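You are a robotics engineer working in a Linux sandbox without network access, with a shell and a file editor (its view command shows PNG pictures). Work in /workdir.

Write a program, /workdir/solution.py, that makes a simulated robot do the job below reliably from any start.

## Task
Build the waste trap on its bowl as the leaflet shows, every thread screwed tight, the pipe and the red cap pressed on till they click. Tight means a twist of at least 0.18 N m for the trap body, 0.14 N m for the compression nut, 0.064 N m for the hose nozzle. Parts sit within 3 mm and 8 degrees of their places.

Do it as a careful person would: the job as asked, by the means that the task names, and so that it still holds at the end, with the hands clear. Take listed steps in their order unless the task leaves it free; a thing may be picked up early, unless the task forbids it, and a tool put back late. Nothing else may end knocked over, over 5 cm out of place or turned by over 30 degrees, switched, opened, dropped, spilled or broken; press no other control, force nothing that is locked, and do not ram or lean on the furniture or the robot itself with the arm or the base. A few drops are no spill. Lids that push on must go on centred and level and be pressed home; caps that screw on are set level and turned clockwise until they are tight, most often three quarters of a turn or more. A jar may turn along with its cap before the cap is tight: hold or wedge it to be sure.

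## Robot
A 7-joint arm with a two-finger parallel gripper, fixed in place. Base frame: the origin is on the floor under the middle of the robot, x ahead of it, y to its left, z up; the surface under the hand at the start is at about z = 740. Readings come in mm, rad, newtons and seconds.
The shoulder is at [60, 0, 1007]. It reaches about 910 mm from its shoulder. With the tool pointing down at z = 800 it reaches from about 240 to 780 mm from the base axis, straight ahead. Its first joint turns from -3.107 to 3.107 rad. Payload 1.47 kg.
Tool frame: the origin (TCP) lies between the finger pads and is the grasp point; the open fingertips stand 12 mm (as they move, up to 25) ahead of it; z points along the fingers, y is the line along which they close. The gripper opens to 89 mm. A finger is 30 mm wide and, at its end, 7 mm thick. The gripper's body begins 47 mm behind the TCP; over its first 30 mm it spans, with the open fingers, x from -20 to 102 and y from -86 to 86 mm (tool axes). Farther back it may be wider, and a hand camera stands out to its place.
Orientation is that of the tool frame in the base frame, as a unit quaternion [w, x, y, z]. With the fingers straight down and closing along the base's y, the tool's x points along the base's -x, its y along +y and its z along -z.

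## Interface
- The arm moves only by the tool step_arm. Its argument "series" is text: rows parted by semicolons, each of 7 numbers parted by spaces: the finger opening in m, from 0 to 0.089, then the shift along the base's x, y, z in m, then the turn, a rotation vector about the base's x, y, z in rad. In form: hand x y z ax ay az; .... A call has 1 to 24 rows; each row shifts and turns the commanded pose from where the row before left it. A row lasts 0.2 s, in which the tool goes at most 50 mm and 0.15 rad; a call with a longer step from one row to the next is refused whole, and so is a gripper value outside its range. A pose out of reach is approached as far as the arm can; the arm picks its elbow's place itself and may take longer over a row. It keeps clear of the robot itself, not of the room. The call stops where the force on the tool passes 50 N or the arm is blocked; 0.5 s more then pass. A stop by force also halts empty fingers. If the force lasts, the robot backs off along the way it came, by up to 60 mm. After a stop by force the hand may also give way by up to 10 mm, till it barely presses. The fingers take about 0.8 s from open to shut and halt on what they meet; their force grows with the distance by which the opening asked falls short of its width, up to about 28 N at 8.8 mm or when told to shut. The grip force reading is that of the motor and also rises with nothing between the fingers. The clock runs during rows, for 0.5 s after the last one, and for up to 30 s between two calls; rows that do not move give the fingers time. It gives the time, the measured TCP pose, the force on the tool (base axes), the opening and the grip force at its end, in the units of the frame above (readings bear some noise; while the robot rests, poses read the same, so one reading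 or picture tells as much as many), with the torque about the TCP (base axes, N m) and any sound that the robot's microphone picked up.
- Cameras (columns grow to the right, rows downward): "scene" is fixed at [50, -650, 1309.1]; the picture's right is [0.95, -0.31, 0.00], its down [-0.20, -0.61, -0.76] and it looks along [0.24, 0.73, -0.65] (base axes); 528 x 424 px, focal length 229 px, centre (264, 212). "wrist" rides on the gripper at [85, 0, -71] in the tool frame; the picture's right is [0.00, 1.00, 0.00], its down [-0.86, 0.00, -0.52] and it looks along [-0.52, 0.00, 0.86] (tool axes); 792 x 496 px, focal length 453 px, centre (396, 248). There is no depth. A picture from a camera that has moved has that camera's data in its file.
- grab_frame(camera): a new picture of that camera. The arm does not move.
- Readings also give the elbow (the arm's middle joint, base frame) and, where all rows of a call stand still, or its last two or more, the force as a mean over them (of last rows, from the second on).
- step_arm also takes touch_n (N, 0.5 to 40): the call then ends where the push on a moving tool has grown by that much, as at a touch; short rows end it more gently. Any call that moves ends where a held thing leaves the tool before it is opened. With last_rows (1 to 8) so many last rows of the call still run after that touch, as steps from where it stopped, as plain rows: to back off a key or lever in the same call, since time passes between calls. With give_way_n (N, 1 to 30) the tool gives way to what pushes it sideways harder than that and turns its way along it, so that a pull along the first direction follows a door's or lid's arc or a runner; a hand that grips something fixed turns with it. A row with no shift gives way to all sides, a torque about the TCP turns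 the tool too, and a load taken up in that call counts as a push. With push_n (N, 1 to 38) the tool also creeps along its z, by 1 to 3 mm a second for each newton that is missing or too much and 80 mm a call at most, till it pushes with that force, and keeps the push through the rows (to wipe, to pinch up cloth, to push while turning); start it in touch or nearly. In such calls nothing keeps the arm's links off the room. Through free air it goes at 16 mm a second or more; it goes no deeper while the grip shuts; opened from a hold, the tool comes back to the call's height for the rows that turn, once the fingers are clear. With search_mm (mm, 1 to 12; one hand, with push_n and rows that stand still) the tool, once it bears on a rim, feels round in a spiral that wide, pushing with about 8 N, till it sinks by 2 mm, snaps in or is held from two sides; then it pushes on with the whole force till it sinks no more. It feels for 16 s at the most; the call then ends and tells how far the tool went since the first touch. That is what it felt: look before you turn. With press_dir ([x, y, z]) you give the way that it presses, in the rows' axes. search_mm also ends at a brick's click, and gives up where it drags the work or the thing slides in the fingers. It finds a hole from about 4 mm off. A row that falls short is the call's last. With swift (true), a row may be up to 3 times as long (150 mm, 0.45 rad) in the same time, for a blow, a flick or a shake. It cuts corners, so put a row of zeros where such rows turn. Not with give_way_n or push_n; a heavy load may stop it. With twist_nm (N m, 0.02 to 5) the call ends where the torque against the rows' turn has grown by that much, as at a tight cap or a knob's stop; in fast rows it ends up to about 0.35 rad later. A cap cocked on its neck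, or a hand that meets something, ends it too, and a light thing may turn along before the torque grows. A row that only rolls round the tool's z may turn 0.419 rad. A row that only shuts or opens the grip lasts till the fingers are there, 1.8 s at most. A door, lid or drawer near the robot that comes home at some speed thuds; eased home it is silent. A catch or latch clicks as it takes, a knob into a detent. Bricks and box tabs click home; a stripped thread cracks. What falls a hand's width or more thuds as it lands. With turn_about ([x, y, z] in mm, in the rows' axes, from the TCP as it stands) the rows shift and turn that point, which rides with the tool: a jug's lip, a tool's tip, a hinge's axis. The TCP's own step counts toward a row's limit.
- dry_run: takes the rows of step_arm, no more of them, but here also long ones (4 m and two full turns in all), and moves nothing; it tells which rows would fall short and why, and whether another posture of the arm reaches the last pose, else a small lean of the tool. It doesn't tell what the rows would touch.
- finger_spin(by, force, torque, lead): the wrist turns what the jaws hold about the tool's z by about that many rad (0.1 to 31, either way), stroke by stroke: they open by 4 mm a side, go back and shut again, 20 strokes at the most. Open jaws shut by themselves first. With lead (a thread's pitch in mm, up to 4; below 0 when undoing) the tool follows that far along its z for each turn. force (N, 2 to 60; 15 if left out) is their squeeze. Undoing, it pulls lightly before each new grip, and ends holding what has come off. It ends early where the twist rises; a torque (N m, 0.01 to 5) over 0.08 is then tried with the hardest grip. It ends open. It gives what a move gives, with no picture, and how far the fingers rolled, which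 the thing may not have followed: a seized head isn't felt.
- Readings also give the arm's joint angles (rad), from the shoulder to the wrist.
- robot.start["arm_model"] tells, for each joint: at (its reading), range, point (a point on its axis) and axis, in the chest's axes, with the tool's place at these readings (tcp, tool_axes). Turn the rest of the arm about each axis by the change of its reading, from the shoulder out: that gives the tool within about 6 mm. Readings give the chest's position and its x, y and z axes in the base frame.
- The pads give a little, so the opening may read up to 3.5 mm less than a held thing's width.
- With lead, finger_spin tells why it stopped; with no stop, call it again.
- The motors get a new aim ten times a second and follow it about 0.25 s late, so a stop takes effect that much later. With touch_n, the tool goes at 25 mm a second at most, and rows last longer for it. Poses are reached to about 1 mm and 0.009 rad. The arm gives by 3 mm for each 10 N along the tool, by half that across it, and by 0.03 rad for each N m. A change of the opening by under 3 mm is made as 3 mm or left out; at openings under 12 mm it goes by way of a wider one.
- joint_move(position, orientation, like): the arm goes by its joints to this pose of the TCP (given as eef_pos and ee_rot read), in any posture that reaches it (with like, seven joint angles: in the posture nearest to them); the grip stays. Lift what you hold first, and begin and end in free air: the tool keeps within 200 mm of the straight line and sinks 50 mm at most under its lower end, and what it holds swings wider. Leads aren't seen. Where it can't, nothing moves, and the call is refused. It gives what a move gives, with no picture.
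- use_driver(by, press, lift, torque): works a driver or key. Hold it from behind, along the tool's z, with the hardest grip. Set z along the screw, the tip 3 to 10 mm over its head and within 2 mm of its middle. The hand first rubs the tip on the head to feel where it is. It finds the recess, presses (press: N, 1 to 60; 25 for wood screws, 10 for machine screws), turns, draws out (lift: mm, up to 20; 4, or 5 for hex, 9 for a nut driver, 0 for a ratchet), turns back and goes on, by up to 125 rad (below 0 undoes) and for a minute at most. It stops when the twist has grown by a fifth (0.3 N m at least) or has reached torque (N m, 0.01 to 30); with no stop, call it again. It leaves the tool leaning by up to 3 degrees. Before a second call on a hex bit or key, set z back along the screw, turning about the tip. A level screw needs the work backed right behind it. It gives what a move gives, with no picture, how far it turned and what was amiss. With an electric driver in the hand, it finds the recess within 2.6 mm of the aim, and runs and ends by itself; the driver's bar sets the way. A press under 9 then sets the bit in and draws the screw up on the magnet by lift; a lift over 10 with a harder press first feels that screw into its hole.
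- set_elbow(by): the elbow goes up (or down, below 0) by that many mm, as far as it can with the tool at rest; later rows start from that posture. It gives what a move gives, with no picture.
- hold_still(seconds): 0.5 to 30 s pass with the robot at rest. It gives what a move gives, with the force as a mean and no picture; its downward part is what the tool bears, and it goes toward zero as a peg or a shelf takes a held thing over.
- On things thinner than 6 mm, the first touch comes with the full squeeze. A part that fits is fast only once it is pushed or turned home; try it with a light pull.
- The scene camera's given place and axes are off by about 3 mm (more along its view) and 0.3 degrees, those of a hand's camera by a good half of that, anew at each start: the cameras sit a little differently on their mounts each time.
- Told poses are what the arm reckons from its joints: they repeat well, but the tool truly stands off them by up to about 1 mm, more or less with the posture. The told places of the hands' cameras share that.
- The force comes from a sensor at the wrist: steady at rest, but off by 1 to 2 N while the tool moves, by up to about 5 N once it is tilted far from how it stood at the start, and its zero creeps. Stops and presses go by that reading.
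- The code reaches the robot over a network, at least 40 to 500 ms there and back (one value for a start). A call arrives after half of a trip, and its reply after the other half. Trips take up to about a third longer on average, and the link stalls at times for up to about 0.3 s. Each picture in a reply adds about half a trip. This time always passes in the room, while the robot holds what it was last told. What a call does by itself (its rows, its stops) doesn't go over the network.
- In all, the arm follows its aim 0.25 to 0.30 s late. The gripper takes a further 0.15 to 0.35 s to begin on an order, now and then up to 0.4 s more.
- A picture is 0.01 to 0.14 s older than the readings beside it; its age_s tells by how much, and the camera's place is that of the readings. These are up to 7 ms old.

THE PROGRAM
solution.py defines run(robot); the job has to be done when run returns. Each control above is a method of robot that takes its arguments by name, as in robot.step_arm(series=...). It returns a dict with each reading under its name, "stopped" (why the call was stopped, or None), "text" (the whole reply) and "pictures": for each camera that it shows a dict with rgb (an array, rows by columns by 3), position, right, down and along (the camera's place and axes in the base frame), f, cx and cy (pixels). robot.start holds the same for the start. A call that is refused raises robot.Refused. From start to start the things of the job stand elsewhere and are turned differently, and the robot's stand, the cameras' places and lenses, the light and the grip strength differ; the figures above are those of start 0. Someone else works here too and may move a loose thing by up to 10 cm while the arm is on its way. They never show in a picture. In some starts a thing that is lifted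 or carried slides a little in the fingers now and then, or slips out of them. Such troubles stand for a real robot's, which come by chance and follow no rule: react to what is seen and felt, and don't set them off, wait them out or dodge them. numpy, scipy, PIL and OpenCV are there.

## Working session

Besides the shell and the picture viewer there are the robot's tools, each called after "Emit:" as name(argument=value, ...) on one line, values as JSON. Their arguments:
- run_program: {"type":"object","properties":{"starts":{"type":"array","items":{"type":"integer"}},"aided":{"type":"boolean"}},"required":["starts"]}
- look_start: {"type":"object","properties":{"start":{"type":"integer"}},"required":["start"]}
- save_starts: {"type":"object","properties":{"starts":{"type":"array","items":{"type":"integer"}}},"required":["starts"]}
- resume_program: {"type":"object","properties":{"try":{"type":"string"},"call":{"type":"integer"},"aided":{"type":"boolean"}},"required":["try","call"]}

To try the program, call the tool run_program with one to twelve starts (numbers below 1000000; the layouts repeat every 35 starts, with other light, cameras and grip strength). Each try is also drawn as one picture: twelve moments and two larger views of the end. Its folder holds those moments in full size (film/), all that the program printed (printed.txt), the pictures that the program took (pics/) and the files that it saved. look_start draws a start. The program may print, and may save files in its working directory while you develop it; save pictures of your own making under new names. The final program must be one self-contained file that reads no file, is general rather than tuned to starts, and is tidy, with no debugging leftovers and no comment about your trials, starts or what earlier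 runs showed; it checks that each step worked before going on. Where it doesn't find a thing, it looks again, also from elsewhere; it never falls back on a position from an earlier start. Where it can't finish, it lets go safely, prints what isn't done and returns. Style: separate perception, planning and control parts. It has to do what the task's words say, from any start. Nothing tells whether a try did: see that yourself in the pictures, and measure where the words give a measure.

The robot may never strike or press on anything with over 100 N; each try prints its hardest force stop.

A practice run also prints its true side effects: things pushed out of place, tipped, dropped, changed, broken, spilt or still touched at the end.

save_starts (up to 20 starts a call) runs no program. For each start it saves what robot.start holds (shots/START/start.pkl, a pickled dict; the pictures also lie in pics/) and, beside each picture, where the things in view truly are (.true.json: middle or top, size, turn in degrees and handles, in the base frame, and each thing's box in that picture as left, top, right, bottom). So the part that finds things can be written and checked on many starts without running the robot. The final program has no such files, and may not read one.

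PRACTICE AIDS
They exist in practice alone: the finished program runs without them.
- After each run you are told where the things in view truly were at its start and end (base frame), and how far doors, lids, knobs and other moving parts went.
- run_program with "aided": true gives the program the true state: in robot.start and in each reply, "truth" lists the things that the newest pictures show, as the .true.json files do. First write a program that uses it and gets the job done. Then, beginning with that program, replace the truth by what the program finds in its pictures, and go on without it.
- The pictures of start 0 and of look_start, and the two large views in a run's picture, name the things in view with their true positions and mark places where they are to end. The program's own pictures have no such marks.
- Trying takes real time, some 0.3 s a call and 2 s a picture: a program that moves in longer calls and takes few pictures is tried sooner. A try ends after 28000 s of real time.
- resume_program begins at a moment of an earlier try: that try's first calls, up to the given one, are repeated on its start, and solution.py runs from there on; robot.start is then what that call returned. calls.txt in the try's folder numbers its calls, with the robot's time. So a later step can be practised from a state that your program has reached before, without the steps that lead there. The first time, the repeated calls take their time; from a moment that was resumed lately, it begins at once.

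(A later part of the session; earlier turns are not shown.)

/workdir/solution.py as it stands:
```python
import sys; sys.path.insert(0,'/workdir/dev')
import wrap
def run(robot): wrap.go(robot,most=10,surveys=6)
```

Emit:
run_program(starts=[332,333,334,335,336,337,338,339,340,341,342,343], aided=true)

```text
start 332: the program ran to its end; ended at 1211 s after 571 calls; force stops 0; side effects: none; picture: runs/078_start332/film.png
truly, at the start (base frame, mm): trap bowl stand middle [505.0, 113.0, 770.0], turned -96.0 degrees; sealing ring middle [433.0, 343.0, 768.0], turned -77.0 degrees; compression washer middle [412.0, 440.0, 769.0], turned -77.0 degrees; flat washer middle [435.0, -255.0, 768.0], turned -88.0 degrees; trap body middle [561.0, 390.0, 787.0], turned 95.0 degrees; compression nut middle [339.0, 428.0, 760.0], turned -76.0 degrees; inlet pipe middle [568.0, -199.0, 797.0], turned -88.0 degrees; hose nozzle middle [535.0, -302.0, 769.0], turned -67.0 degrees; blanking cap middle [375.0, -266.0, 758.0], turned 169.0 degrees; inlet parts board middle [504.0, -193.0, 759.0], turned -88.0 degrees
truly, at the end (base frame, mm): trap bowl stand middle [503.0, 113.0, 770.0], turned -97.0 degrees; flat washer middle [503.0, 113.0, 912.0], turned -61.0 degrees; trap body middle [516.0, 111.0, 825.0], turned -96.0 degrees; compression nut middle [503.0, 113.0, 858.0], turned -129.0 degrees; inlet pipe middle [506.0, 137.0, 875.0], turned -98.0 degrees; hose nozzle middle [512.0, 178.0, 908.0], turned 35.0 degrees; blanking cap middle [512.0, 178.0, 921.0], turned 116.0 degrees; trap leaflet middle [773.0, 159.0, 873.0], turned -91.0 degrees; trap parts board middle [491.0, 407.0, 754.0], turned -77.0 degrees; inlet parts board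 middle [503.0, -193.0, 759.0], turned -88.0 degrees
The trap is built.

start 333: the program ran to its end; ended at 1359 s after 604 calls; force stops 0; side effects: none; picture: runs/078_start333/film.png
truly, at the start (base frame, mm): trap bowl stand middle [358.0, 313.0, 770.0], turned 43.0 degrees; sealing ring middle [134.0, 472.0, 768.0], turned -37.0 degrees; flat washer middle [581.0, 46.0, 768.0], turned -29.0 degrees; trap body middle [237.0, 575.0, 787.0], turned 37.0 degrees; compression nut middle [82.0, 416.0, 759.0], turned 58.0 degrees; inlet pipe middle [714.0, 141.0, 764.0], turned -43.0 degrees; hose nozzle middle [665.0, -31.0, 753.0], turned -109.0 degrees; blanking cap middle [543.0, 156.0, 758.0], turned 154.0 degrees; trap parts board middle [135.0, 558.0, 754.0], turned -37.0 degrees; trap leaflet middle [562.0, 534.0, 873.0], turned -45.0 degrees
truly, at the end (base frame, mm): trap bowl stand middle [357.0, 311.0, 770.0], turned 39.0 degrees; flat washer middle [357.0, 311.0, 912.0], turned -3.0 degrees; trap body middle [348.0, 321.0, 825.0], turned 40.0 degrees; compression nut middle [357.0, 311.0, 858.0], turned -48.0 degrees; inlet pipe middle [338.0, 295.0, 875.0], turned 40.0 degrees; hose nozzle middle [307.0, 268.0, 908.0], turned -126.0 degrees; blanking cap middle [307.0, 268.0, 921.0], turned -160.0 degrees; trap leaflet middle [562.0, 534.0, 873.0], turned -45.0 degrees; inlet parts board middle [563.0, 137.0, 759.0], turned -29.0 degrees; trap parts board middle [136.0, 559.0, 754.0], turned -37.0 degrees
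truly, parts that move: worktop joint sample thumb wheel turns from 0 (shut) to 1080 (open) degrees: 0 at the start, 0 to 0 on the way, 0 at the end
The trap is built.

start 334: the program ran to its end; ended at 1175 s after 606 calls; force stops 0; side effects: none; picture: runs/078_start334/film.png
truly, at the start (base frame, mm): trap bowl stand middle [496.0, 142.0, 770.0], turned 64.0 degrees; sealing ring middle [540.0, 353.0, 768.0], turned -82.0 degrees; compression washer middle [526.0, 452.0, 769.0], turned -82.0 degrees; flat washer middle [536.0, -217.0, 768.0], turned -71.0 degrees; trap body middle [687.0, 522.0, 787.0], turned -55.0 degrees; compression nut middle [447.0, 451.0, 758.0], turned -122.0 degrees; inlet pipe middle [622.0, -135.0, 774.0], turned -141.0 degrees; hose nozzle middle [584.0, -310.0, 753.0], turned 10.0 degrees; blanking cap middle [570.0, -102.0, 759.0], turned 144.0 degrees; trap parts board middle [602.0, 412.0, 754.0], turned -82.0 degrees
truly, at the end (base frame, mm): trap bowl stand middle [496.0, 141.0, 770.0], turned 63.0 degrees; flat washer middle [496.0, 141.0, 912.0], turned -20.0 degrees; trap body middle [484.0, 147.0, 825.0], turned 65.0 degrees; compression nut middle [496.0, 141.0, 857.0], turned -155.0 degrees; inlet pipe middle [484.0, 119.0, 875.0], turned 62.0 degrees; hose nozzle middle [465.0, 83.0, 908.0], turned -145.0 degrees; blanking cap middle [465.0, 83.0, 921.0], turned -18.0 degrees; inlet parts board middle [582.0, -137.0, 759.0], turned -71.0 degrees; trap parts board middle [602.0, 412.0, 754.0], turned -82.0 degrees; trap leaflet middle [877.0, 130.0, 873.0], turned -91.0 degrees
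red cap: it has left the fingers
The trap is built.

start 335: the program ran to its end; ended at 1143 s after 526 calls; force stops 0; side effects: none; picture: runs/078_start335/film.png
truly, at the start (base frame, mm): trap bowl stand middle [364.0, 359.0, 770.0], turned -133.0 degrees; sealing ring middle [173.0, 447.0, 768.0], turned -43.0 degrees; compression washer middle [100.0, 515.0, 769.0], turned -43.0 degrees; flat washer middle [596.0, 90.0, 768.0], turned -44.0 degrees; trap body middle [280.0, 492.0, 787.0], turned 1.0 degrees; compression nut middle [215.0, 688.0, 761.0], turned -173.0 degrees; inlet pipe middle [633.0, 188.0, 784.0], turned -19.0 degrees; hose nozzle middle [683.0, 27.0, 752.0], turned -144.0 degrees; blanking cap middle [533.0, 153.0, 758.0], turned 73.0 degrees; inlet parts board middle [602.0, 182.0, 759.0], turned -44.0 degrees
truly, at the end (base frame, mm): trap bowl stand middle [364.0, 361.0, 770.0], turned -135.0 degrees; flat washer middle [365.0, 361.0, 912.0], turned -13.0 degrees; trap body middle [373.0, 352.0, 825.0], turned -134.0 degrees; compression nut middle [364.0, 361.0, 857.0], turned 116.0 degrees; inlet pipe middle [381.0, 379.0, 875.0], turned -134.0 degrees; hose nozzle middle [409.0, 409.0, 908.0], turned 67.0 degrees; blanking cap middle [409.0, 409.0, 921.0], turned 33.0 degrees; trap parts board middle [184.0, 532.0, 754.0], turned -43.0 degrees; trap leaflet middle [649.0, 504.0, 873.0], turned -44.0 degrees; inlet parts board middle [602.0, 182.0, 759.0], turned -44.0 degrees
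The trap is built.

start 336: the program ran to its end; ended at 1226 s after 654 calls; force stops 0; side effects: none; picture: runs/078_start336/film.png
truly, at the start (base frame, mm): trap bowl stand middle [319.0, 313.0, 770.0], turned -105.0 degrees; sealing ring middle [110.0, 447.0, 768.0], turned -48.0 degrees; compression washer middle [43.0, 521.0, 769.0], turned -48.0 degrees; flat washer middle [573.0, 47.0, 768.0], turned -39.0 degrees; trap body middle [290.0, 522.0, 787.0], turned -127.0 degrees; compression nut middle [90.0, 643.0, 761.0], turned 131.0 degrees; inlet pipe middle [586.0, 154.0, 771.0], turned -111.0 degrees; hose nozzle middle [518.0, 91.0, 769.0], turned -39.0 degrees; blanking cap middle [422.0, 192.0, 746.0], turned 111.0 degrees; inlet parts board middle [570.0, 139.0, 759.0], turned -39.0 degrees; trap leaflet middle [484.0, 565.0, 873.0], turned -46.0 degrees
truly, at the end (base frame, mm): trap bowl stand middle [318.0, 312.0, 770.0], turned -109.0 degrees; flat washer middle [318.0, 312.0, 912.0], turned 16.0 degrees; trap body middle [331.0, 308.0, 825.0], turned -108.0 degrees; compression nut middle [318.0, 312.0, 857.0], turned 53.0 degrees; inlet pipe middle [326.0, 336.0, 875.0], turned -107.0 degrees; hose nozzle middle [338.0, 376.0, 908.0], turned -21.0 degrees; blanking cap middle [338.0, 376.0, 921.0], turned 60.0 degrees; trap leaflet middle [484.0, 565.0, 873.0], turned -46.0 degrees; inlet parts board middle [570.0, 139.0, 759.0], turned -39.0 degrees; trap parts board middle [128.0, 531.0, 754.0], turned -48.0 degrees
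hose nozzle: it is no longer where it was
red cap: it has left the fingers
The trap is built.

start 337: the program ran to its end; ended at 1200 s after 616 calls; force stops 0; side effects: none; picture: runs/078_start337/film.png
truly, at the start (base frame, mm): trap bowl stand middle [354.0, 321.0, 770.0], turned -86.0 degrees; sealing ring middle [139.0, 478.0, 768.0], turned -33.0 degrees; compression washer middle [55.0, 533.0, 769.0], turned -33.0 degrees; flat washer middle [533.0, 9.0, 768.0], turned -50.0 degrees; trap body middle [261.0, 568.0, 787.0], turned -103.0 degrees; compression nut middle [166.0, 694.0, 761.0], turned -81.0 degrees; inlet pipe middle [557.0, 189.0, 771.0], turned 53.0 degrees; hose nozzle middle [585.0, 42.0, 769.0], turned -28.0 degrees; blanking cap middle [456.0, 216.0, 746.0], turned -50.0 degrees; trap parts board middle [135.0, 564.0, 754.0], turned -33.0 degrees
truly, at the end (base frame, mm): trap bowl stand middle [353.0, 321.0, 770.0], turned -85.0 degrees; flat washer middle [352.0, 322.0, 912.0], turned 9.0 degrees; trap body middle [366.0, 323.0, 825.0], turned -82.0 degrees; compression nut middle [353.0, 321.0, 858.0], turned -150.0 degrees; inlet pipe middle [352.0, 346.0, 875.0], turned -87.0 degrees; hose nozzle middle [349.0, 387.0, 908.0], turned 48.0 degrees; blanking cap middle [349.0, 387.0, 921.0], turned -72.0 degrees; trap leaflet middle [599.0, 439.0, 873.0], turned -49.0 degrees; inlet parts board middle [548.0, 99.0, 759.0], turned -50.0 degrees; trap parts board middle [135.0, 564.0, 754.0], turned -33.0 degrees
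inlet pipe: the fingers missed it
The trap is built.

start 338: the program ran to its end; ended at 1442 s after 693 calls; force stops 0; side effects: none; picture: runs/078_start338/film.png
truly, at the start (base frame, mm): trap bowl stand middle [398.0, 427.0, 770.0], turned -158.0 degrees; sealing ring middle [150.0, 615.0, 768.0], turned -60.0 degrees; compression washer middle [101.0, 702.0, 769.0], turned -60.0 degrees; flat washer middle [600.0, 164.0, 768.0], turned -56.0 degrees; trap body middle [295.0, 694.0, 787.0], turned 81.0 degrees; compression nut middle [230.0, 810.0, 761.0], turned 139.0 degrees; inlet pipe middle [669.0, 225.0, 784.0], turned 8.0 degrees; hose nozzle middle [561.0, 222.0, 769.0], turned -56.0 degrees; blanking cap middle [618.0, 442.0, 746.0], turned -36.0 degrees
truly, at the end (base frame, mm): trap bowl stand middle [397.0, 426.0, 770.0], turned -171.0 degrees; flat washer middle [396.0, 426.0, 912.0], turned -17.0 degrees; trap body middle [399.0, 413.0, 825.0], turned -171.0 degrees; compression nut middle [397.0, 426.0, 858.0], turned 110.0 degrees; inlet pipe middle [421.0, 430.0, 875.0], turned -171.0 degrees; hose nozzle middle [462.0, 436.0, 908.0], turned -43.0 degrees; blanking cap middle [462.0, 436.0, 921.0], turned 92.0 degrees; inlet parts board middle [625.0, 253.0, 759.0], turned -56.0 degrees; trap leaflet middle [595.0, 712.0, 873.0], turned -46.0 degrees
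red cap: it does not come to lie as it should
The trap is built.

start 339: the program ran to its end; ended at 1349 s after 605 calls; force stops 0; side effects: none; picture: runs/078_start339/film.png
truly, at the start (base frame, mm): trap bowl stand middle [319.0, 400.0, 770.0], turned 81.0 degrees; sealing ring middle [160.0, 588.0, 768.0], turned -42.0 degrees; compression washer middle [86.0, 655.0, 769.0], turned -42.0 degrees; flat washer middle [555.0, 177.0, 768.0], turned -42.0 degrees; trap body middle [281.0, 648.0, 787.0], turned 99.0 degrees; compression nut middle [6.0, 622.0, 758.0], turned 173.0 degrees; inlet pipe middle [649.0, 247.0, 771.0], turned -23.0 degrees; hose nozzle middle [590.0, 322.0, 769.0], turned 48.0 degrees; blanking cap middle [554.0, 349.0, 758.0], turned 65.0 degrees; inlet parts board middle [556.0, 269.0, 759.0], turned -42.0 degrees
truly, at the end (base frame, mm): trap bowl stand middle [319.0, 400.0, 770.0], turned 81.0 degrees; flat washer middle [319.0, 400.0, 912.0], turned -22.0 degrees; trap body middle [306.0, 401.0, 825.0], turned 83.0 degrees; compression nut middle [319.0, 400.0, 858.0], turned -178.0 degrees; inlet pipe middle [315.0, 376.0, 875.0], turned 79.0 degrees; hose nozzle middle [307.0, 335.0, 908.0], turned 134.0 degrees; blanking cap middle [307.0, 335.0, 921.0], turned 5.0 degrees; inlet parts board middle [556.0, 269.0, 759.0], turned -42.0 degrees; trap leaflet middle [561.0, 671.0, 873.0], turned -48.0 degrees; trap parts board middle [170.0, 674.0, 754.0], turned -42.0 degrees
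sealing ring: it has left the fingers
flat washer: it has left the fingers
The trap is built.

start 340: the program ran to its end; ended at 1190 s after 533 calls; force stops 0; side effects: none; picture: runs/078_start340/film.png
truly, at the start (base frame, mm): trap bowl stand middle [444.0, 351.0, 770.0], turned -146.0 degrees; sealing ring middle [199.0, 530.0, 768.0], turned -31.0 degrees; compression washer middle [113.0, 581.0, 769.0], turned -31.0 degrees; flat washer middle [613.0, 83.0, 768.0], turned -55.0 degrees; trap body middle [124.0, 675.0, 787.0], turned 59.0 degrees; compression nut middle [206.0, 733.0, 761.0], turned 106.0 degrees; inlet pipe middle [681.0, 80.0, 767.0], turned 162.0 degrees; hose nozzle middle [685.0, 226.0, 769.0], turned 29.0 degrees; blanking cap middle [536.0, 229.0, 758.0], turned 113.0 degrees; trap parts board middle [192.0, 616.0, 754.0], turned -31.0 degrees; trap leaflet middle [679.0, 536.0, 873.0], turned -40.0 degrees
truly, at the end (base frame, mm): trap bowl stand middle [443.0, 351.0, 770.0], turned -152.0 degrees; flat washer middle [444.0, 352.0, 912.0], turned -32.0 degrees; trap body middle [450.0, 340.0, 825.0], turned -150.0 degrees; compression nut middle [443.0, 351.0, 858.0], turned 67.0 degrees; inlet pipe middle [465.0, 364.0, 875.0], turned -148.0 degrees; hose nozzle middle [500.0, 385.0, 908.0], turned 102.0 degrees; blanking cap middle [500.0, 385.0, 921.0], turned -156.0 degrees; trap leaflet middle [679.0, 536.0, 873.0], turned -40.0 degrees; inlet parts board middle [634.0, 172.0, 759.0], turned -54.0 degrees
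The trap is built.

start 341: the program ran to its end; ended at 1381 s after 655 calls; force stops 0; side effects: none; picture: runs/078_start341/film.png
truly, at the start (base frame, mm): trap bowl stand middle [285.0, 472.0, 770.0], turned -67.0 degrees; sealing ring middle [131.0, 596.0, 768.0], turned -35.0 degrees; compression washer middle [48.0, 652.0, 769.0], turned -35.0 degrees; flat washer middle [529.0, 217.0, 768.0], turned -42.0 degrees; trap body middle [204.0, 666.0, 787.0], turned -127.0 degrees; compression nut middle [236.0, 787.0, 759.0], turned -27.0 degrees; inlet pipe middle [433.0, 265.0, 771.0], turned 89.0 degrees; hose nozzle middle [639.0, 233.0, 757.0], turned -6.0 degrees; blanking cap middle [360.0, 256.0, 746.0], turned 175.0 degrees; inlet parts board middle [532.0, 309.0, 759.0], turned -42.0 degrees
truly, at the end (base frame, mm): trap bowl stand middle [284.0, 471.0, 770.0], turned -72.0 degrees; flat washer middle [284.0, 471.0, 912.0], turned 1.0 degrees; trap body middle [297.0, 474.0, 825.0], turned -75.0 degrees; compression nut middle [284.0, 471.0, 858.0], turned -58.0 degrees; inlet pipe middle [276.0, 494.0, 875.0], turned -70.0 degrees; hose nozzle middle [262.0, 533.0, 908.0], turned 128.0 degrees; blanking cap middle [262.0, 533.0, 921.0], turned -137.0 degrees; trap parts board middle [129.0, 682.0, 754.0], turned -35.0 degrees; trap leaflet middle [537.0, 701.0, 873.0], turned -44.0 degrees; inlet parts board middle [532.0, 309.0, 759.0], turned -42.0 degrees
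trap body: it does not face as it should
The trap is built.

start 342: the program ran to its end; ended at 2302 s after 1156 calls; force stops 0; side effects: none; picture: runs/078_start342/film.png
truly, at the start (base frame, mm): trap bowl stand middle [417.0, 386.0, 770.0], turned 115.0 degrees; sealing ring middle [244.0, 525.0, 768.0], turned -34.0 degrees; compression washer middle [161.0, 581.0, 769.0], turned -34.0 degrees; flat washer middle [621.0, 102.0, 768.0], turned -39.0 degrees; trap body middle [372.0, 569.0, 785.0], turned -4.0 degrees; compression nut middle [94.0, 538.0, 760.0], turned 136.0 degrees; inlet pipe middle [737.0, 155.0, 764.0], turned 65.0 degrees; hose nozzle middle [630.0, 227.0, 769.0], turned 35.0 degrees; blanking cap middle [472.0, 269.0, 746.0], turned -88.0 degrees; trap parts board middle [242.0, 611.0, 754.0], turned -34.0 degrees
truly, at the end (base frame, mm): trap bowl stand middle [425.0, 385.0, 770.0], turned 110.0 degrees; flat washer middle [529.0, 542.0, 742.0], turned 92.0 degrees; trap body middle [412.0, 381.0, 825.0], turned 110.0 degrees; compression nut middle [425.0, 385.0, 858.0], turned 87.0 degrees; inlet pipe middle [436.0, 363.0, 875.0], turned 117.0 degrees; hose nozzle middle [455.0, 326.0, 908.0], turned 120.0 degrees; blanking cap middle [455.0, 326.0, 921.0], turned -70.0 degrees; trap leaflet middle [662.0, 577.0, 873.0], turned -45.0 degrees; inlet parts board middle [619.0, 194.0, 759.0], turned -39.0 degrees; trap parts board middle [241.0, 612.0, 754.0], turned -34.0 degrees
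trap body: it does not face as it should
trap body: it does not go on
compression washer: there is no way to grip it
compression washer: there is no way to grip it
inlet pipe: it is no longer where it was
inlet pipe: it does not go on
inlet pipe: the trap is out of reach in this grasp
hose nozzle: it does not sit as it should
hose nozzle: it has shifted in the fingers
flat washer: it has left the fingers
flat washer: it has left the fingers
ABORT

start 343: the program ran to its end; ended at 1450 s after 714 calls; force stops 0; side effects: none; picture: runs/078_start343/film.png
truly, at the start (base frame, mm): trap bowl stand middle [430.0, 470.0, 770.0], turned 154.0 degrees; sealing ring middle [246.0, 567.0, 768.0], turned -38.0 degrees; compression washer middle [167.0, 628.0, 769.0], turned -38.0 degrees; flat washer middle [617.0, 133.0, 768.0], turned -42.0 degrees; trap body middle [392.0, 799.0, 767.0], turned -42.0 degrees; compression nut middle [185.0, 512.0, 758.0], turned 28.0 degrees; inlet pipe middle [774.0, 177.0, 763.0], turned 67.0 degrees; hose nozzle middle [653.0, 277.0, 769.0], turned -175.0 degrees; blanking cap middle [594.0, 424.0, 746.0], turned -7.0 degrees; trap parts board middle [250.0, 653.0, 754.0], turned -38.0 degrees; inlet parts board middle [620.0, 225.0, 759.0], turned -42.0 degrees
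truly, at the end (base frame, mm): trap bowl stand middle [434.0, 466.0, 770.0], turned 144.0 degrees; sealing ring middle [433.0, 467.0, 788.0], turned -70.0 degrees; flat washer middle [435.0, 466.0, 912.0], turned -3.0 degrees; trap body middle [426.0, 455.0, 825.0], turned 145.0 degrees; compression nut middle [434.0, 466.0, 858.0], turned -37.0 degrees; inlet pipe middle [454.0, 452.0, 875.0], turned 146.0 degrees; hose nozzle middle [488.0, 429.0, 908.0], turned 176.0 degrees; blanking cap middle [488.0, 429.0, 921.0], turned -74.0 degrees; trap parts board middle [248.0, 652.0, 754.0], turned -38.0 degrees; trap leaflet middle [648.0, 661.0, 873.0], turned -43.0 degrees; inlet parts board middle [620.0, 225.0, 759.0], turned -42.0 degrees
trap body: the fingers missed it
The trap is built.
```

```bash
cd /workdir && cp dev/cand_077.py solution.py; python3 dev/sum.py 078; grep "^==" runs/078_start342/log.txt | cut -c1-210 | sed -n 20,150p
```

```text
332 |ring sv h P13 P12 P13 |body h +++ |comp h |nut h -+++ |pipe h *snap P28 |nozz h +++ |cap h *snap P21 |flat h END t=1211 cpu=109
333 |ring sv h |body h +++ |comp h |nut sv h -+++ |pipe h rg *snap P32 |nozz put h rg +++ |cap h *snap P14 |flat h END t=1358 cpu=138
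334 |ring sv h |body put h + -+ |comp h |nut h -+++ |pipe h rg *snap P22 |nozz h rg +++ |cap [493:it has left the finger] h *snap P25 |flat h END t=1174 cpu=120
335 |ring sv h |body h +++ |comp h |nut h -+++ |pipe h *snap P29 |nozz h rg +++ |cap h *snap P20 |flat h END t=1142 cpu=107
336 |ring sv h |body h +++ |comp h |nut h -+++ |pipe h rg *snap P28 |nozz [396:it is no longer where ] h +++ |cap put [491:it has left the finger] put put h *snap P19 |flat h END t=1226 cpu=129
337 |ring sv h P13 |body h +++ |comp h |nut h + --+ |pipe [285:the fingers missed it] h rg *snap P27 |nozz h +++ |cap put put h *snap P23 |flat h END t=1200 cpu=136
338 |ring sv h P11 |body put h +++ |comp h |nut put h +++ |pipe h *snap P22 |nozz h +++ |cap put put put put h *snap P26 |flat h END t=1442 cpu=123
339 |ring sv h [58:it has left the finger] h |body h +++ |comp h h h |nut h + -+ |pipe h rg *snap P27 |nozz h +++ |cap h *snap P12 |flat sv h [555:it has left the finger] h END t=1349 cpu=127
340 |ring sv h |body h +++ |comp h |nut put h +++ |pipe h *snap P23 |nozz h +++ |cap h *snap P19 |flat h END t=1190 cpu=110
341 |ring sv h P12 |body h ++ -+ rg put h +++ |comp h |nut put h +++ |pipe h rg *snap P18 |nozz h +++ |cap h *snap P19 |flat h END t=1381 cpu=123
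342 |ring sv h P13 |body h +++ rg put h h h [269:it does not go on] put h +++ |comp STAND [354:there is no way to gri] [365:there is no way to gri] h h |nut h +++ STAND |pipe put [542:it is no longer where ] h P16 h P15 h P16 [622:it does not go on] put h HIGH STAND STAND [681:the trap is out of rea] put HIGH h HIGH rg *snap P25 |nozz h STAND + -- -- -+ -+ rg -- -- -- -- -- -- - [919:it has shifted in the ] rg --+++ |cap put put h *snap P24 |flat sv h *thud [1127:it has left the finger] h *thud [1152:it has left the finger] ABORT END t=2302 cpu=212
343 |ring sv h |body [104:the fingers missed it] put put HIGH h +++ |comp h |nut h +++ STAND |pipe put h rg *snap P30 |nozz h +++ |cap put put h *snap P20 |flat h END t=1450 cpu=153
==   recheck(sealing ring pic18) -> <[244.4 527.2 764.8] t0.0 y1.7> mid[244.6 527.2 766.8] true@0:[244.0, 525.0, 768.0] t0 y-34.0 z[766.0, 770.0]
==   close_on() -> None 
==   read_hold() -> <[ 1.7 20.8 32.1] t159.7 y58.2> true@0:[245.0, 526.0, 795.0] t7 y-32.0 z[788.0, 801.0]
== set_on() #72 t=118
==   hover() #72 t=118
==     carry() -> True 
==     read_hold() -> <[ 2.  21.7 28.6] t162.0 y58.9> true@0:[415.0, 385.0, 827.0] t4 y-68.0 z[822.0, 831.0]
==     track_stand() -> True <[418.8 389.3 741. ] t0.0 y115.6>true@0:[417.0, 386.0, 770.0] t0 y115.0 z[740.0, 801.0]
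==     carry() -> True 
==     read_hold() -> <[ 2.9 20.9 28.4] t161.3 y58.8> true@0:[422.0, 387.0, 823.0] t2 y7.0 z[820.0, 826.0]
==     track_stand() -> True <[416.5 389.4 740.6] t0.0 y114.8>true@0:[417.0, 386.0, 770.0] t0 y115.0 z[740.0, 801.0]
==   hover -> <[416.5 389.4 786.6] t0.0 y39.8> 
==   touch_down() -> 0.684 
== press_home(sealing ring) #86 t=149
==     track_stand() -> True <[414.9 389.3 741.5] t0.0 y115.5>true@0:[417.0, 386.0, 770.0] t0 y115.0 z[740.0, 801.0]
==     touch_down() -> 0.681 
==     touch_down() -> 5.64 
==     press() -> 12.7 
==   thumb(sealing ring 12 [1.  0.1 0. ]) -> [12.7 -2.66] 
== inspect(sealing ring) #113 t=176
==   track_stand() -> True <[417.5 389.8 740.8] t0.0 y115.5>true@0:[417.0, 386.0, 770.0] t0 y115.0 z[740.0, 801.0]
==   read_on_trap() -> S(<[417.9 389.7 786.8] t3.3 y115.5> o0.41 s0.41 m0.56) mid[417.8 389.9 788.8] true@0:[417.0, 386.0, 788.0] t0 y5.0 z[786.0, 790.0]
== inspect -> <[417.9 389.7 786.8] t3.3 y115.5> 
== ======== trap body call 120 cpu 65
== find_loose(trap body) #120 t=183
==   search(trap body [pic25 pic26]) -> S(<[356.3 561.7 747.4] t17.6 y83.4> o0.93 s0.34 m1.00) mid[366.3 568.3 782.8] true@0:[368.0, 567.0, 784.0] t18 y-5.0 z[737.0, 832.0] cpu6
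== find_loose -> <[356.3 561.7 747.4] t17.6 y83.4> 
== transfer() -> T(G(w50/64 <[ 0.   0.  78.9] t180.0 y-46.1>) rest None) 
== pick(G(w50/64 <[ 0.   0.  78.9] t180.0 y-46.1>)) #128 t=193
==   recheck(trap body pic27) -> <[360.2 563.2 751.8] t17.2 y82.6> mid[370.2 569.9 787.2] true@0:[368.0, 567.0, 784.0] t18 y-5.0 z[737.0, 832.0]
==   close_on() -> None 
==   read_hold() -> <[ 0.  -0.2 79. ] t179.0 y-46.1> true@0:[367.0, 568.0, 809.0] t16 y-6.0 z[763.0, 856.0]
== set_on() #140 t=216
==   hover() #140 t=216
==     carry() -> True 
==     read_hold() -> <[ 0.9  0.1 79.3] t178.8 y-46.0> true@0:[410.0, 384.0, 855.0] t0 y122.0 z[820.0, 891.0]
==     track_stand() -> True <[417.2 388.3 741. ] t0.0 y115.4>true@0:[417.0, 386.0, 770.0] t0 y115.0 z[740.0, 801.0]
==   hover -> <[417.2 388.3 791. ] t0.0 y-147.6> 
==   touch_down() -> 1.47 
== screw_home(trap body) #147 t=234
==   press() -> 3.67 
==   screw(18.4) #150 t=237
==     spin(0.6 0.207) -> True 
==     spin(0.25 0.32) -> True 
==     spin(0.25 0.32) -> True 
==   screw -> True 
== inspect(trap body) #176 t=338
==   track_stand() -> True <[418.3 389.3 739.8] t0.0 y115.6>true@0:[417.0, 386.0, 770.0] t0 y115.0 z[740.0, 801.0]
==   read_on_trap() -> S(<[416.5 389.5 788.9] t2.0 y-166.4> o0.97 s0.33 m1.03) mid[404.5 385.4 824.1] true@0:[404.0, 383.0, 825.0] t0 y104.0 z[790.0, 860.0] cpu4
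== inspect -> <[416.5 389.5 788.9] t2.0 y-166.4> 
== regrasp(trap body) #186 t=346
==   track_stand() -> True <[418.8 389.  740.8] t0.0 y115.5>true@0:[417.0, 386.0, 770.0] t0 y115.0 z[740.0, 801.0]
==   close_on() -> None 
== unscrew() #193 t=361
== recover() #222 t=438
==   put_down(<[537.5 171.1 752.2] t0.4 y31.0>) #222 t=438
==     carry() -> True 
==     read_hold() -> <[-24.2   3.6  79.2] t155.5 y-12.4> true@0:[530.0, 165.0, 815.0] t3 y130.0 z[777.0, 852.0]
==     touch_down() -> -1.31 
== find_loose(trap body) #230 t=460
==   search(trap body [pic34 pic35]) -> S(<[568.9 185.8 751.5] t0.0 y-133.1> o0.93 s0.35 m1.20) mid[560.  176.2 786.5] true@0:[559.0, 175.0, 787.0] t0 y137.0 z[752.0, 822.0] cpu4
== find_loose -> <[568.9 185.8 751.5] t0.0 y-133.1> 
== transfer() -> T(G(w50/64 <[ 0.  -0.  78.9] t180.0 y153.1>) rest None) 
== pick(G(w50/64 <[ 0.  -0.  78.9] t180.0 y153.1>)) #238 t=469
==   recheck(trap body pic36) -> <[568.6 186.  752.3] t0.0 y-133.2> mid[559.7 176.5 787.3] true@0:[559.0, 175.0, 787.0] t0 y137.0 z[752.0, 822.0]
==   close_on() -> None 
==   read_hold() -> <[ 2.  -1.  76.3] t179.6 y153.7> true@0:[559.0, 176.0, 813.0] t0 y137.0 z[778.0, 848.0]
== set_on() #248 t=487
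==   hover() #248 t=487
==     carry() -> True 
==     read_hold() -> <[ 2.2 -1.1 75.9] t179.7 y153.2> true@0:[405.0, 380.0, 856.0] t0 y126.0 z[821.0, 891.0]
==     track_stand() -> True <[419.4 388.1 740.8] t0.0 y114.7>true@0:[422.0, 385.0, 770.0] t0 y119.0 z[740.0, 801.0]
==   hover -> <[419.4 388.1 790.8] t0.0 y-145.3> 
==   touch_down() -> 2.36 
==   hover() #255 t=510
==     carry() -> True 
==     read_hold() -> <[ 2.4 -1.1 75.6] t179.7 y153.2> true@0:[406.0, 379.0, 856.0] t0 y125.0 z[821.0, 891.0]
==     track_stand() -> True <[419.8 387.9 740.9] t0.0 y114.9>true@0:[422.0, 385.0, 770.0] t0 y119.0 z[740.0, 801.0]
==   hover -> <[419.8 387.9 790.9] t0.0 y-145.1> 
==   touch_down() -> 2.78 
==   hover() #262 t=521
==     carry() -> True 
==     read_hold() -> <[ 2.4 -0.9 75.8] t179.7 y153.2> true@0:[406.0, 379.0, 855.0] t0 y125.0 z[820.0, 890.0]
==     track_stand() -> True <[420.6 387.6 741. ] t0.0 y115.4>true@0:[422.0, 385.0, 770.0] t0 y119.0 z[740.0, 801.0]
==   hover -> <[420.6 387.6 791. ] t0.0 y-144.6> 
==   touch_down() -> 2.32 
== set_on SETBACK it does not go on
== recover() #269 t=531
==   put_down(<[557.6 187.5 752.1] t0.2 y-133.2>) #269 t=531
==     carry() -> True 
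==     read_hold() -> <[ 2.5 -1.2 75.9] t179.6 y153.0> true@0:[546.0, 176.0, 814.0] t0 y137.0 z[778.0, 849.0]
==     touch_down() -> -7.18 
== find_loose(trap body) #277 t=555
==   search(trap body [pic42 pic43]) -> S(<[555.4 185.4 751.2] t0.0 y-133.0> o0.91 s0.32 m1.16) mid[546.5 175.8 786.2] true@0:[546.0, 175.0, 787.0] t0 y137.0 z[752.0, 822.0] cpu4
== find_loose -> <[555.4 185.4 751.2] t0.0 y-133.0> 
== transfer() -> T(G(w50/64 <[-0.  -0.  78.9] t180.0 y153.5>) rest None) 
== pick(G(w50/64 <[-0.  -0.  78.9] t180.0 y153.5>)) #284 t=562
==   recheck(trap body pic44) -> <[555.1 185.8 751.8] t0.0 y-133.6> mid[546.1 176.4 786.8] true@0:[546.0, 175.0, 787.0] t0 y137.0 z[752.0, 822.0]
==   close_on() -> None 
==   read_hold() -> <[ 0.7  0.1 77.9] t179.7 y154.7> true@0:[546.0, 176.0, 812.0] t0 y137.0 z[777.0, 847.0]
== set_on() #294 t=581
==   hover() #294 t=581
==     carry() -> True 
==     read_hold() -> <[ 2.3 -0.6 76.1] t179.4 y153.6> true@0:[410.0, 379.0, 858.0] t1 y127.0 z[822.0, 894.0]
==     track_stand() -> True <[424.7 387.  741.1] t0.0 y118.8>true@0:[422.0, 385.0, 770.0] t0 y119.0 z[740.0, 801.0]
==   hover -> <[424.7 387.  791.1] t0.0 y-141.2> 
==   touch_down() -> -0.83 
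== screw_home(trap body) #299 t=601
==   press() -> 3.39 
==   screw(18.4) #302 t=604
==     spin(0.6 0.207) -> True 
==     spin(0.25 0.32) -> True 
==     spin(0.25 0.32) -> True 
==   screw -> True 
== inspect(trap body) #332 t=710
==   track_stand() -> True <[427.7 386.1 740.3] t0.0 y118.7>true@0:[424.0, 386.0, 770.0] t0 y118.0 z[740.0, 801.0]
==   read_on_trap() -> S(<[426.6 385.  789.2] t2.4 y-146.5> o0.93 s0.30 m0.95) mid[415.  379.1 824.2] true@0:[413.0, 380.0, 825.0] t0 y122.0 z[790.0, 860.0] cpu4
== inspect -> <[426.6 385.  789.2] t2.4 y-146.5> 
== ======== compression washer call 339 cpu 108
== find_loose(compression washer) #339 t=719
==   find_stand() #348 t=733
==     read_stand([pic51 pic52]) -> True <[422.1 387.8 737.3] t0.0 y118.3>true@0:[424.0, 386.0, 770.0] t0 y118.0 z[740.0, 801.0]
==   search(compression washer [pic49 pic50]) -> S(<[159.7 581.3 762.5] t3.9 y-26.1> o0.86 s0.48 m1.20) mid[159.5 581.5 766. ] true@0:[161.0, 581.0, 769.0] t0 y-34.0 z[766.0, 773.0]
== find_loose -> <[159.7 581.3 762.5] t3.9 y-26.1> 
== transfer() -> None 
== shove(compression washer) #355 t=739
==   shove(compression washer <[159.7 581.3 762.5] t3.9 y-26.1> [ 1.1  0.1  0.1  1.8 -0.3  1.2 -0.7]) -> None 
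== shove SETBACK there is no way to grip it
== recover() #355 t=739
== find_loose(compression washer) #357 t=744
==   search(compression washer [pic53 pic54]) -> S(<[159.7 581.4 762.5] t3.7 y-27.1> o0.85 s0.48 m1.19) mid[159.6 581.6 766. ] true@0:[161.0, 581.0, 769.0] t0 y-34.0 z[766.0, 773.0]
```

```bash
cd /workdir && grep "^==" runs/078_start342/log.txt | cut -c1-230 | sed -n 1,19p; cat dev/src/24_layout.py; cat dev/src/20_vision.py
```

```text
== ======== sealing ring call 0 cpu 0
== find_loose(sealing ring) #0 t=0
==   survey() #1 t=1
==     read_layout([pic1 pic2 pic3 pic4 ..] 88.8) -> True  cpu4
==     search(inlet pipe [pic1 pic2 pic3 pic4 ..]) -> S(<[705.6 196.8 774.9] t90.4 y-114.7> o0.94 s0.62 m1.18) mid[736.6 156.6 767. ] true@0:[737.0, 155.0, 764.0] t91 y65.0 z[721.0, 807.0] cpu10
==     search(trap body [pic1 pic2 pic3 pic4 ..]) -> S(<[356.3 561.6 754.7] t22.3 y83.3> o0.96 s0.51 m1.26) mid[370.4 570.3 788.2] true@0:[372.0, 569.0, 785.0] t22 y-4.0 z[737.0, 832.0] cpu18
==     search(compression nut [pic1 pic2 pic3 pic4 ..]) -> S(<[ 93.4 543.8 753.2] t25.0 y3.0> o0.86 s0.48 m1.17) mid[ 91.5 540.6 761.4] true@0:[94.0, 538.0, 760.0] t25 y136.0 z[738.0, 783.0] cpu5
==     search(hose nozzle [pic1 pic2 pic3 pic4 ..]) -> S(<[632.2 229.1 752.3] t0.0 y-1.0> o0.84 s0.43 m1.22) mid[632.2 229.1 769.3] true@0:[630.0, 227.0, 769.0] t0 y35.0 z[752.0, 786.0] cpu10
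==     search(red cap [pic1 pic2 pic3 pic4 ..]) -> S(<[473.1 271.4 753.3] t180.0 y129.5> o0.87 s0.56 m1.53) mid[473.1 271.4 746.8] true@0:[472.0, 269.0, 746.0] t180 y-88.0 z[740.0, 753.0]
==     search(sealing ring [pic1 pic2 pic3 pic4 ..]) -> S(<[242.2 527.3 766.6] t0.0 y9.2> o0.71 s0.57 m1.39) mid[242.3 527.3 768.6] true@0:[244.0, 525.0, 768.0] t0 y-34.0 z[766.0, 770.0] cpu3
==     search(flat washer [pic1 pic2 pic3 pic4 ..]) -> S(<[621.6 103.6 766.3] t0.0 y-1.5> o0.80 s0.57 m1.22) mid[621.6 103.6 768.3] true@0:[621.0, 102.0, 768.0] t0 y-39.0 z[766.0, 770.0]
==     search(compression washer [pic1 pic2 pic3 pic4 ..]) -> S(<[158.3 584.7 766.4] t0.0 y-22.2> o0.75 s0.46 m1.20) mid[158.3 584.7 769.9] true@0:[161.0, 581.0, 769.0] t0 y-34.0 z[766.0, 773.0]
==   search(sealing ring [pic12 pic13]) -> S(<[407.  375.9 827. ] t28.4 y1.2> o0.90 s0.40 m1.19) mid[407.9 375.3 828.7] true@0:[244.0, 525.0, 768.0] t0 y-34.0 z[766.0, 770.0]
==   search(flat washer [pic14 pic15]) -> None true@0:[621.0, 102.0, 768.0] t0 y-39.0 z[766.0, 770.0]
==   search(sealing ring [pic14 pic15]) -> S(<[243.4 528.3 766.3] t0.0 y-1.0> o0.79 s0.49 m1.30) mid[243.5 528.3 768.3] true@0:[244.0, 525.0, 768.0] t0 y-34.0 z[766.0, 770.0]
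==   search(sealing ring [pic16 pic17]) -> S(<[244.1 526.5 764.3] t0.0 y1.7> o0.68 s0.41 m1.07) mid[244.2 526.5 766.3] true@0:[244.0, 525.0, 768.0] t0 y-34.0 z[766.0, 770.0]
== find_loose -> <[244.1 526.5 764.3] t0.0 y1.7> 
== transfer() -> T(G(w10/15 <[ 0.  21.2 34.8] t158.0 y58.1>) rest None) 
== pick(G(w10/15 <[ 0.  21.2 34.8] t158.0 y58.1>)) #60 t=99


class Ground:
    """The paints of some pictures, laid out on a level grid at one height."""

    CELL = 4.0

    def __init__(self, pictures, height, centre, reach):
        ticks = np.arange(-reach, reach + 1, self.CELL)
        self.points = np.stack(np.meshgrid(centre[0] + ticks, centre[1] + ticks, [height]), -1)[:, :, 0]
        self.votes = np.zeros((len(Paint), len(ticks), len(ticks)), np.float32)
        for picture in pictures:
            pixels = picture.project(self.points)
            rows, columns = np.nonzero(picture.shows(pixels))
            u, v = np.round(pixels[rows, columns]).astype(int).T
            self.votes[picture.paints[v, u], rows, columns] += 1
        self.seen = self.votes.any(0)

    def share(self, *paints):
        return self.votes[list(paints)].sum(0) / np.maximum(self.votes.sum(0), 1)

    def match(self, slab, signs, yaws):
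        """Lays a slab where the signs are most positive inside it and negative around it. Gives pose and score."""
        ticks = self.CELL * np.arange(-int(slab.radius / self.CELL) - 30, int(slab.radius / self.CELL) + 31)
        grid = np.stack(np.meshgrid(ticks, ticks, [SLAB / 2]), -1)[:, :, 0]
        best = None, -1.0
        for yaw in yaws:
            distance = slab.distance(grid @ yawed(yaw))
            inside, around = distance < 0, (distance >= 0) & (distance < 20)
            scores = cv2.filter2D(signs.astype(np.float32), -1, inside / inside.sum() - around / around.sum(),
                                  borderType=cv2.BORDER_CONSTANT) / 2
            if scores.max() > best[1]:
                best = Pose([*self.points.reshape(-1, 3)[scores.argmax(), :2], TABLE], yawed(yaw)), scores.max()
        return best


ON_TABLE = doubt((6, 6, 0.01), (1e-4, 1e-4, 0.06))


def find_boards(pictures, ground):
    """The parts boards and their pegs, as pairs of shape and pose."""
    signs, found = ground.share(Paint.WOOD) - ground.share(Paint.CLOTH), []
    for _ in range(2):
        pose, score = ground.match(BOARD, signs, deg(np.arange(0, 180, 4)))
        if score < 0.45:
            break
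        pose = refine(BOARD, pose, pictures, ON_TABLE)[0]
        signs[BOARD.distance(pose.local(ground.points)) < 10] = 0
        options = [(pegs, pose @ Pose(R=yawed(yaw))) for pegs in (TRAP_PEGS, INLET_PEGS) for yaw in (0, np.pi)]
        found += [(BOARD, pose), max(options, key=lambda option: refine(*option, pictures, 20 * ON_TABLE, (3, 2, 1.5))[1])]
    return found


def find_stand(pictures, ground, branches):
    """The pose of the bowl's stand, with x toward its lug, or None.

    The square plate leaves four choices; the lug and the branches (points in the stand's frame) decide.
    """
    signs = ground.share(Paint.GREEN) - ground.share(Paint.CLOTH, Paint.WOOD)
    pose, score = ground.match(PLATE, signs, deg(np.arange(0, 90, 4)))
    if score < 0.3:
        return None
    pose = refine(PLATE, pose, pictures, ON_TABLE, (14, 10, 7, 5, 3, 2))[0]
    points = np.vstack([Block((40, 50), (-5, 5), (28, 28.1)).cloud(1), *branches])

    def greyness(option):
        votes = []
        for picture in pictures:
            pixels = picture.project(option.apply(points[~BOWL.hides(points, option.local(picture.camera.p))]))
            u, v = np.round(pixels[picture.shows(pixels)]).astype(int).T
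            votes.extend(picture.paints[v, u] == Paint.GREY)
        return (np.sum(votes) + 1) / (len(votes) + 2)

    return max((pose @ Pose(R=yawed(k * np.pi / 2)) for k in range(4)), key=greyness)


def find_table(ground, slabs):
    """The corners of the table top, as far as it has been seen."""
    top = ground.share(Paint.CLOTH) > 0.3
    for shape, pose in slabs:
        top |= shape.distance(pose.local(ground.points)) < 10
    labels = ndimage.label(ndimage.binary_opening(top, iterations=2))[0]
    largest = labels == 1 + np.argmax(np.bincount(labels.ravel())[1:])
    return cv2.convexHull(cv2.boxPoints(cv2.minAreaRect(ground.points[largest, :2].astype(np.float32))))[:, 0]


def inside_by(outline, points):
    """How far points lie inside a convex, counter-clockwise outline."""
    along = unit(np.roll(outline, -1, 0) - outline)
    inward = np.column_stack([-along[:, 1], along[:, 0]])
    return np.min(points[..., :2] @ inward.T - np.sum(outline * inward, 1), -1)


def find_leaflet(pictures, ground, outline):
    """The pose of the leaflet, from the patch of table that it hides, or None."""
    hidden = ground.share(Paint.CLOTH, Paint.WOOD) < 0.01
    signs = np.where(hidden, 1, -1) * (ground.seen & (inside_by(outline, ground.points) > 0))
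    pose, score = ground.match(Shape(Block((-210, 210), (-96.5, 96.5), (0, SLAB))), signs, deg(np.arange(0, 180, 4)))
    if score < 0.3:
        return None
    if pose.local(np.zeros(3))[1] > 0:
        pose = pose @ Pose(R=yawed(np.pi))
    return refine(LEAF, pose, pictures, ON_TABLE, (20, 14, 10, 7, 5, 3))[0]


# ======================================================================================
# Perception
# ======================================================================================

class Lens:
    """What has been learnt about the hand camera: how it truly sits, and its colour cast."""

    # log(red / green) and log(blue / green) of each paint but black
    HUES = np.array([(-0.18, 0.14), (0.16, -0.30), (0.02, -0.05), (-0.13, -0.11), (-0.34, 0.42), (0.74, -0.13), (0.37, -0.23)])

    def __init__(self):
        self.mount = Pose()
        self.cast = np.zeros(2)
        self.offsets = []

    def place(self, frame, tool):
        """The camera's told place, less the steady offset by which it differs from the arm's own reckoning."""
        axes = np.column_stack([frame['right'], frame['down'], frame['along']])
        self.offsets.append(frame['position'] - tool.apply(CAMERA.p))
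        return Pose(frame['position'] - np.median(self.offsets, 0), Rotation.from_matrix(axes).as_matrix())

    def paints(self, hues):
        return np.argmin([np.sum((hues - self.cast - hue) ** 2, -1) for hue in self.HUES], 0)

    def balance(self, pictures):
        """Takes the cast from the table and the boards."""
        hues = np.concatenate([picture.hues[picture.free][::20] for picture in pictures])
        for _ in range(3):
            paints = self.paints(hues)
            found = [np.median(hues[paints == p], 0) - self.HUES[p] for p in (Paint.CLOTH, Paint.WOOD) if np.any(paints == p)]
            self.cast = np.mean(found, 0) if found else self.cast


class Picture:
    """One frame of the hand camera, with its geometry. The fingers are masked out, and so is a load (a shape in the tool frame)."""

    def __init__(self, frame, lens, tool, opening, load=None):
        self.told = lens.place(frame, tool)
        self.lens, self.tool, self.f, self.opening = lens, self.told @ CAMERA.inverse(), frame['f'], opening
        self.centre = np.array([frame['cx'], frame['cy']]) - 0.5
        self.size = np.array(frame['rgb'].shape[1::-1])
        self.tones = cv2.GaussianBlur(np.log(frame['rgb'].astype(np.float32) + 12), (0, 0), 0.7)
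        self.camera = self.told @ lens.mount
        hidden = np.zeros(self.size[::-1], np.uint8)
        for piece in fingers(round(opening)).pieces + (load.pieces if load else ()):
            corners = np.clip(self.project(tool.apply(piece.cloud(8))), -1e4, 1e4)
            cv2.fillConvexPoly(hidden, cv2.convexHull(corners.astype(np.int32)), 1)
        self.free = cv2.dilate(hidden, np.ones((11, 11), np.uint8)) == 0
        self.painted = functools.lru_cache(maxsize=None)(self.painted)

    @property
    def hues(self):
        return cv2.GaussianBlur(self.tones[..., [0, 2]] - self.tones[..., [1]], (0, 0), 0.7)

    def paints(self):
        return self.lens.paints(self.hues).astype(np.uint8)

    def painted(self, paint):
        """Where the picture has this paint. Thin rings blur, so they are also told by contrast."""
        if paint not in (Paint.BLACK, Paint.BLUE):
            return self.paints == paint
        width = np.ones((int(12 * self.f / (self.camera.p[2] - TABLE)) | 1,) * 2, np.uint8)
        hues, light = (self.hues - self.lens.cast).astype(np.float32), self.tones.max(-1)
        if paint == Paint.BLUE:
            blue = hues[..., 1] - hues[..., 0]
            return (self.paints == paint) | (blue > 0.15) & (cv2.morphologyEx(blue, cv2.MORPH_TOPHAT, width) > 0.25)
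        dip, dark = cv2.morphologyEx(light, cv2.MORPH_BLACKHAT, width), light < np.percentile(light[self.free], 60) - 0.45
        off_green = cv2.morphologyEx(hues[..., 0] + hues[..., 1] / 2, cv2.MORPH_TOPHAT, width) > 0.1
        return ((dip > 0.2) | off_green) & dark & (self.paints == Paint.GREY) | (dip > 0.6) & (self.paints == Paint.WOOD)

    def project(self, points):
        local = self.camera.local(points)
        return self.centre + self.f * local[..., :2] / np.maximum(local[..., 2:], 1e-3)

    def rays(self, pixels):
        flat = (np.asarray(pixels, float) - self.centre) / self.f
        return unit(np.concatenate([flat, np.ones_like(flat[..., :1])], -1) @ self.camera.R.T)

    def on_level(self, pixels, height):
        rays = self.rays(pixels)
        return self.camera.p + rays * (height - self.camera.p[2]) / np.minimum(rays[..., 2:], -1e-3)

    def frames(self, pixels):
        return np.all((pixels >= 3) & (pixels < self.size - 3), -1)

    def shows(self, pixels):
        """Whether pixels lie in the frame and clear of the fingers."""
        at = np.clip(np.round(pixels), 0, self.size - 1).astype(int)
        return self.frames(pixels) & self.free[at[..., 1], at[..., 0]]

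    @staticmethod
    def sample(image, pixels):
        pixels = pixels.astype(np.float32)
        return cv2.remap(image, pixels[..., 0], pixels[..., 1], cv2.INTER_LINEAR, borderMode=cv2.BORDER_REPLICATE)


def edge_spacing(picture, pose):
    return max(1.0, 4 * np.linalg.norm(pose.p - picture.camera.p) / picture.f)


def in_sight(points, eye, covers):
    """Which points none of some things hides from an eye."""
    seen = np.ones(len(points), bool)
    for shape, pose in covers:
        seen &= ~shape.hides(pose.local(points), pose.local(eye))
    return seen


def match_edges(picture, shape, pose, reach, covers, masked):
    """Pairs the edges that the shape should show with edges in the picture, within reach (pixels).

    Gives the points (base frame), their normals in the picture, how far along these the picture's
    edge lies, and how clear it is (0 to 1).
    """
    eye = picture.camera.p
    points, tangents, _ = shape.edges(pose.local(eye), edge_spacing(picture, pose))
    points, tangents = pose.apply(points), tangents @ pose.R.T
    pixels = picture.project(points)
    keep = (picture.shows(pixels) if masked else picture.frames(pixels)) & in_sight(points, eye, covers)
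    points, pixels = points[keep], pixels[keep]
    if not len(points):
        return points, pixels, np.zeros(0), np.zeros(0)
    along = unit(picture.project(points + 0.1 * tangents[keep]) - pixels)
    normals = np.column_stack([along[:, 1], -along[:, 0]])
    offsets = np.arange(-np.ceil(reach) - 1.5, np.ceil(reach) + 1.6, 0.5)
    line = pixels[:, None] + offsets[:, None] * normals[:, None]
    tones = sum(picture.sample(picture.tones, line + s * along[:, None]) for s in (-1.2, 0, 1.2)) / 3
    slope = tones[:, 2:] - tones[:, :-2]
    grey = slope.mean(-1, keepdims=True)
    strength = np.sqrt(grey[..., 0] ** 2 + 4 * np.sum((slope - grey) ** 2, -1))
    left, middle, right = strength[:, :-2], strength[:, 1:-1], strength[:, 2:]
    offsets = offsets[2:-2]
    clear = middle ** 2 / (middle ** 2 + 0.05 ** 2)
    merit = ((middle >= left) & (middle > right)) * clear * middle ** 0.4 * np.exp(-(offsets / reach) ** 2)
    rows, best = np.arange(len(points)), merit.argmax(1)
    left, middle, right = left[rows, best], middle[rows, best], right[rows, best]
    fine = np.clip(0.25 * (right - left) / np.maximum(2 * middle - left - right, 1e-6), -0.3, 0.3)
    return points, normals, offsets[best] + fine, clear[rows, best] * (merit[rows, best] > 0)


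def edge_gradients(picture, points, normals):
    """How far each edge moves along its normal (pixels) for each mm that its point moves."""
    local = picture.camera.local(points)
    depth = local[:, 2:]
    return picture.f / depth * np.hstack([normals, -np.sum(normals * local[:, :2], 1, keepdims=True) / depth]) @ picture.camera.R.T


def edge_equations(picture, shape, pose, reach, covers, masked=True):
    """Rows for a least-squares step of the pose (shift, turn) and of the camera, with misses and weights."""
    points, normals, miss, clear = match_edges(picture, shape, pose, reach, covers, masked)
    pull = edge_gradients(picture, points, normals)
    own = pull @ picture.camera.R
    rows = np.hstack([pull, np.cross(points - pose.p, pull), -own, -np.cross(picture.camera.local(points), own)])
    return rows, miss, clear / (1 + (2 * miss / reach) ** 2)


def doubt(shifts, turns, axes=np.eye(3)):
    """How firmly a fit keeps to its guess, given how far that may be off along and about some axes."""
    return block_diag(*(axes @ np.diag(1 / np.square(spread)) @ axes.T for spread in (shifts, turns)))


def fit_step(pose, guess, firmness, rows, miss, weight):
    """One least-squares step of a pose."""
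    drift = np.r_[pose.p - guess.p, turn_vector(pose.R @ guess.R.T)]
    step = np.linalg.solve(rows.T @ (rows * weight[:, None]) + firmness, rows.T @ (weight * miss) - firmness @ drift)
    return Pose(pose.p + step[:3], turn(step[3:]) @ pose.R)


def refine(shape, guess, pictures, firmness, reaches=(10, 7, 5, 3, 2, 1.5), covers=()):
    """Fits a shape's edges to pictures. Gives its pose and the share of its edges that were found."""
    pose, sharpness = guess, 0.0
    for reach in reaches:
        found = [edge_equations(picture, shape, pose, reach, covers) for picture in pictures]
        rows, miss, weight = (np.concatenate(column) for column in zip(*found))
        if len(miss) < 10:
            return pose, 0.0
        pose, sharpness = fit_step(pose, guess, firmness, rows[:, :6], miss, weight / reach ** 2), weight.mean()
    return pose, sharpness


class PadOutline:
    """The far edge and the end of each open finger pad in the tool frame, as the hand camera sees them."""

    def __init__(self, opening):
        self.corner = np.array([-15.7, opening / 2 + 0.7, fingertip(opening) - 0.9])

    def edges(self, eye, spacing):
        runs = [(self.corner + length * along, along) for along in (X, -UP) for length in np.arange(5, 25, spacing / 2)]
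        points, tangents = np.array(runs).swapaxes(0, 1)
        return np.vstack([points, points * [1, -1, 1]]), np.vstack([tangents, tangents]), None


def calibrate(lens, pictures, slabs, opening):
    """Finds how the hand camera truly sits, from the finger pads near by and from slabs on the table far off.

    slabs are pairs of shape and pose; they are given back with their poses mended.
    """
    count, start = len(slabs), [pose for _, pose in slabs]
    firmness = 1 / np.r_[np.tile([20, 20, 0.7, 1e-5, 1e-5, 0.05], count), 2, 2, 2, 0.004, 0.004, 0.004] ** 2
    for reach in (12, 8, 6, 4, 3, 2, 1.5, 1.5):
        drift = [np.r_[pose.p - first.p, 0, 0, 0] for (_, pose), first in zip(slabs, start)]
        left, right = np.diag(firmness), -firmness * np.concatenate([*drift, lens.mount.p, turn_vector(lens.mount.R)])
        for picture in pictures:
            for k, (shape, pose) in enumerate([*slabs, (PadOutline(opening), picture.tool)]):
                rows, miss, weight = edge_equations(picture, shape, pose, reach, (), masked=k < count)
                wide = np.zeros((len(rows), len(firmness)))
                wide[:, 6 * k:6 * k + 6], wide[:, -6:] = rows[:, :6], rows[:, 6:]
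                left += wide.T @ (wide * weight[:, None]) / reach ** 2
                right += wide.T @ (weight * miss) / reach ** 2
        steps = np.linalg.solve(left, right).reshape(-1, 6)
        slabs = [(shape, Pose(pose.p + step[:3], turn(step[3:]) @ pose.R)) for (shape, pose), step in zip(slabs, steps)]
        lens.mount = lens.mount @ Pose(steps[-1, :3], turn(steps[-1, 3:]))
        for picture in pictures:
            picture.camera = picture.told @ lens.mount
    return slabs
```

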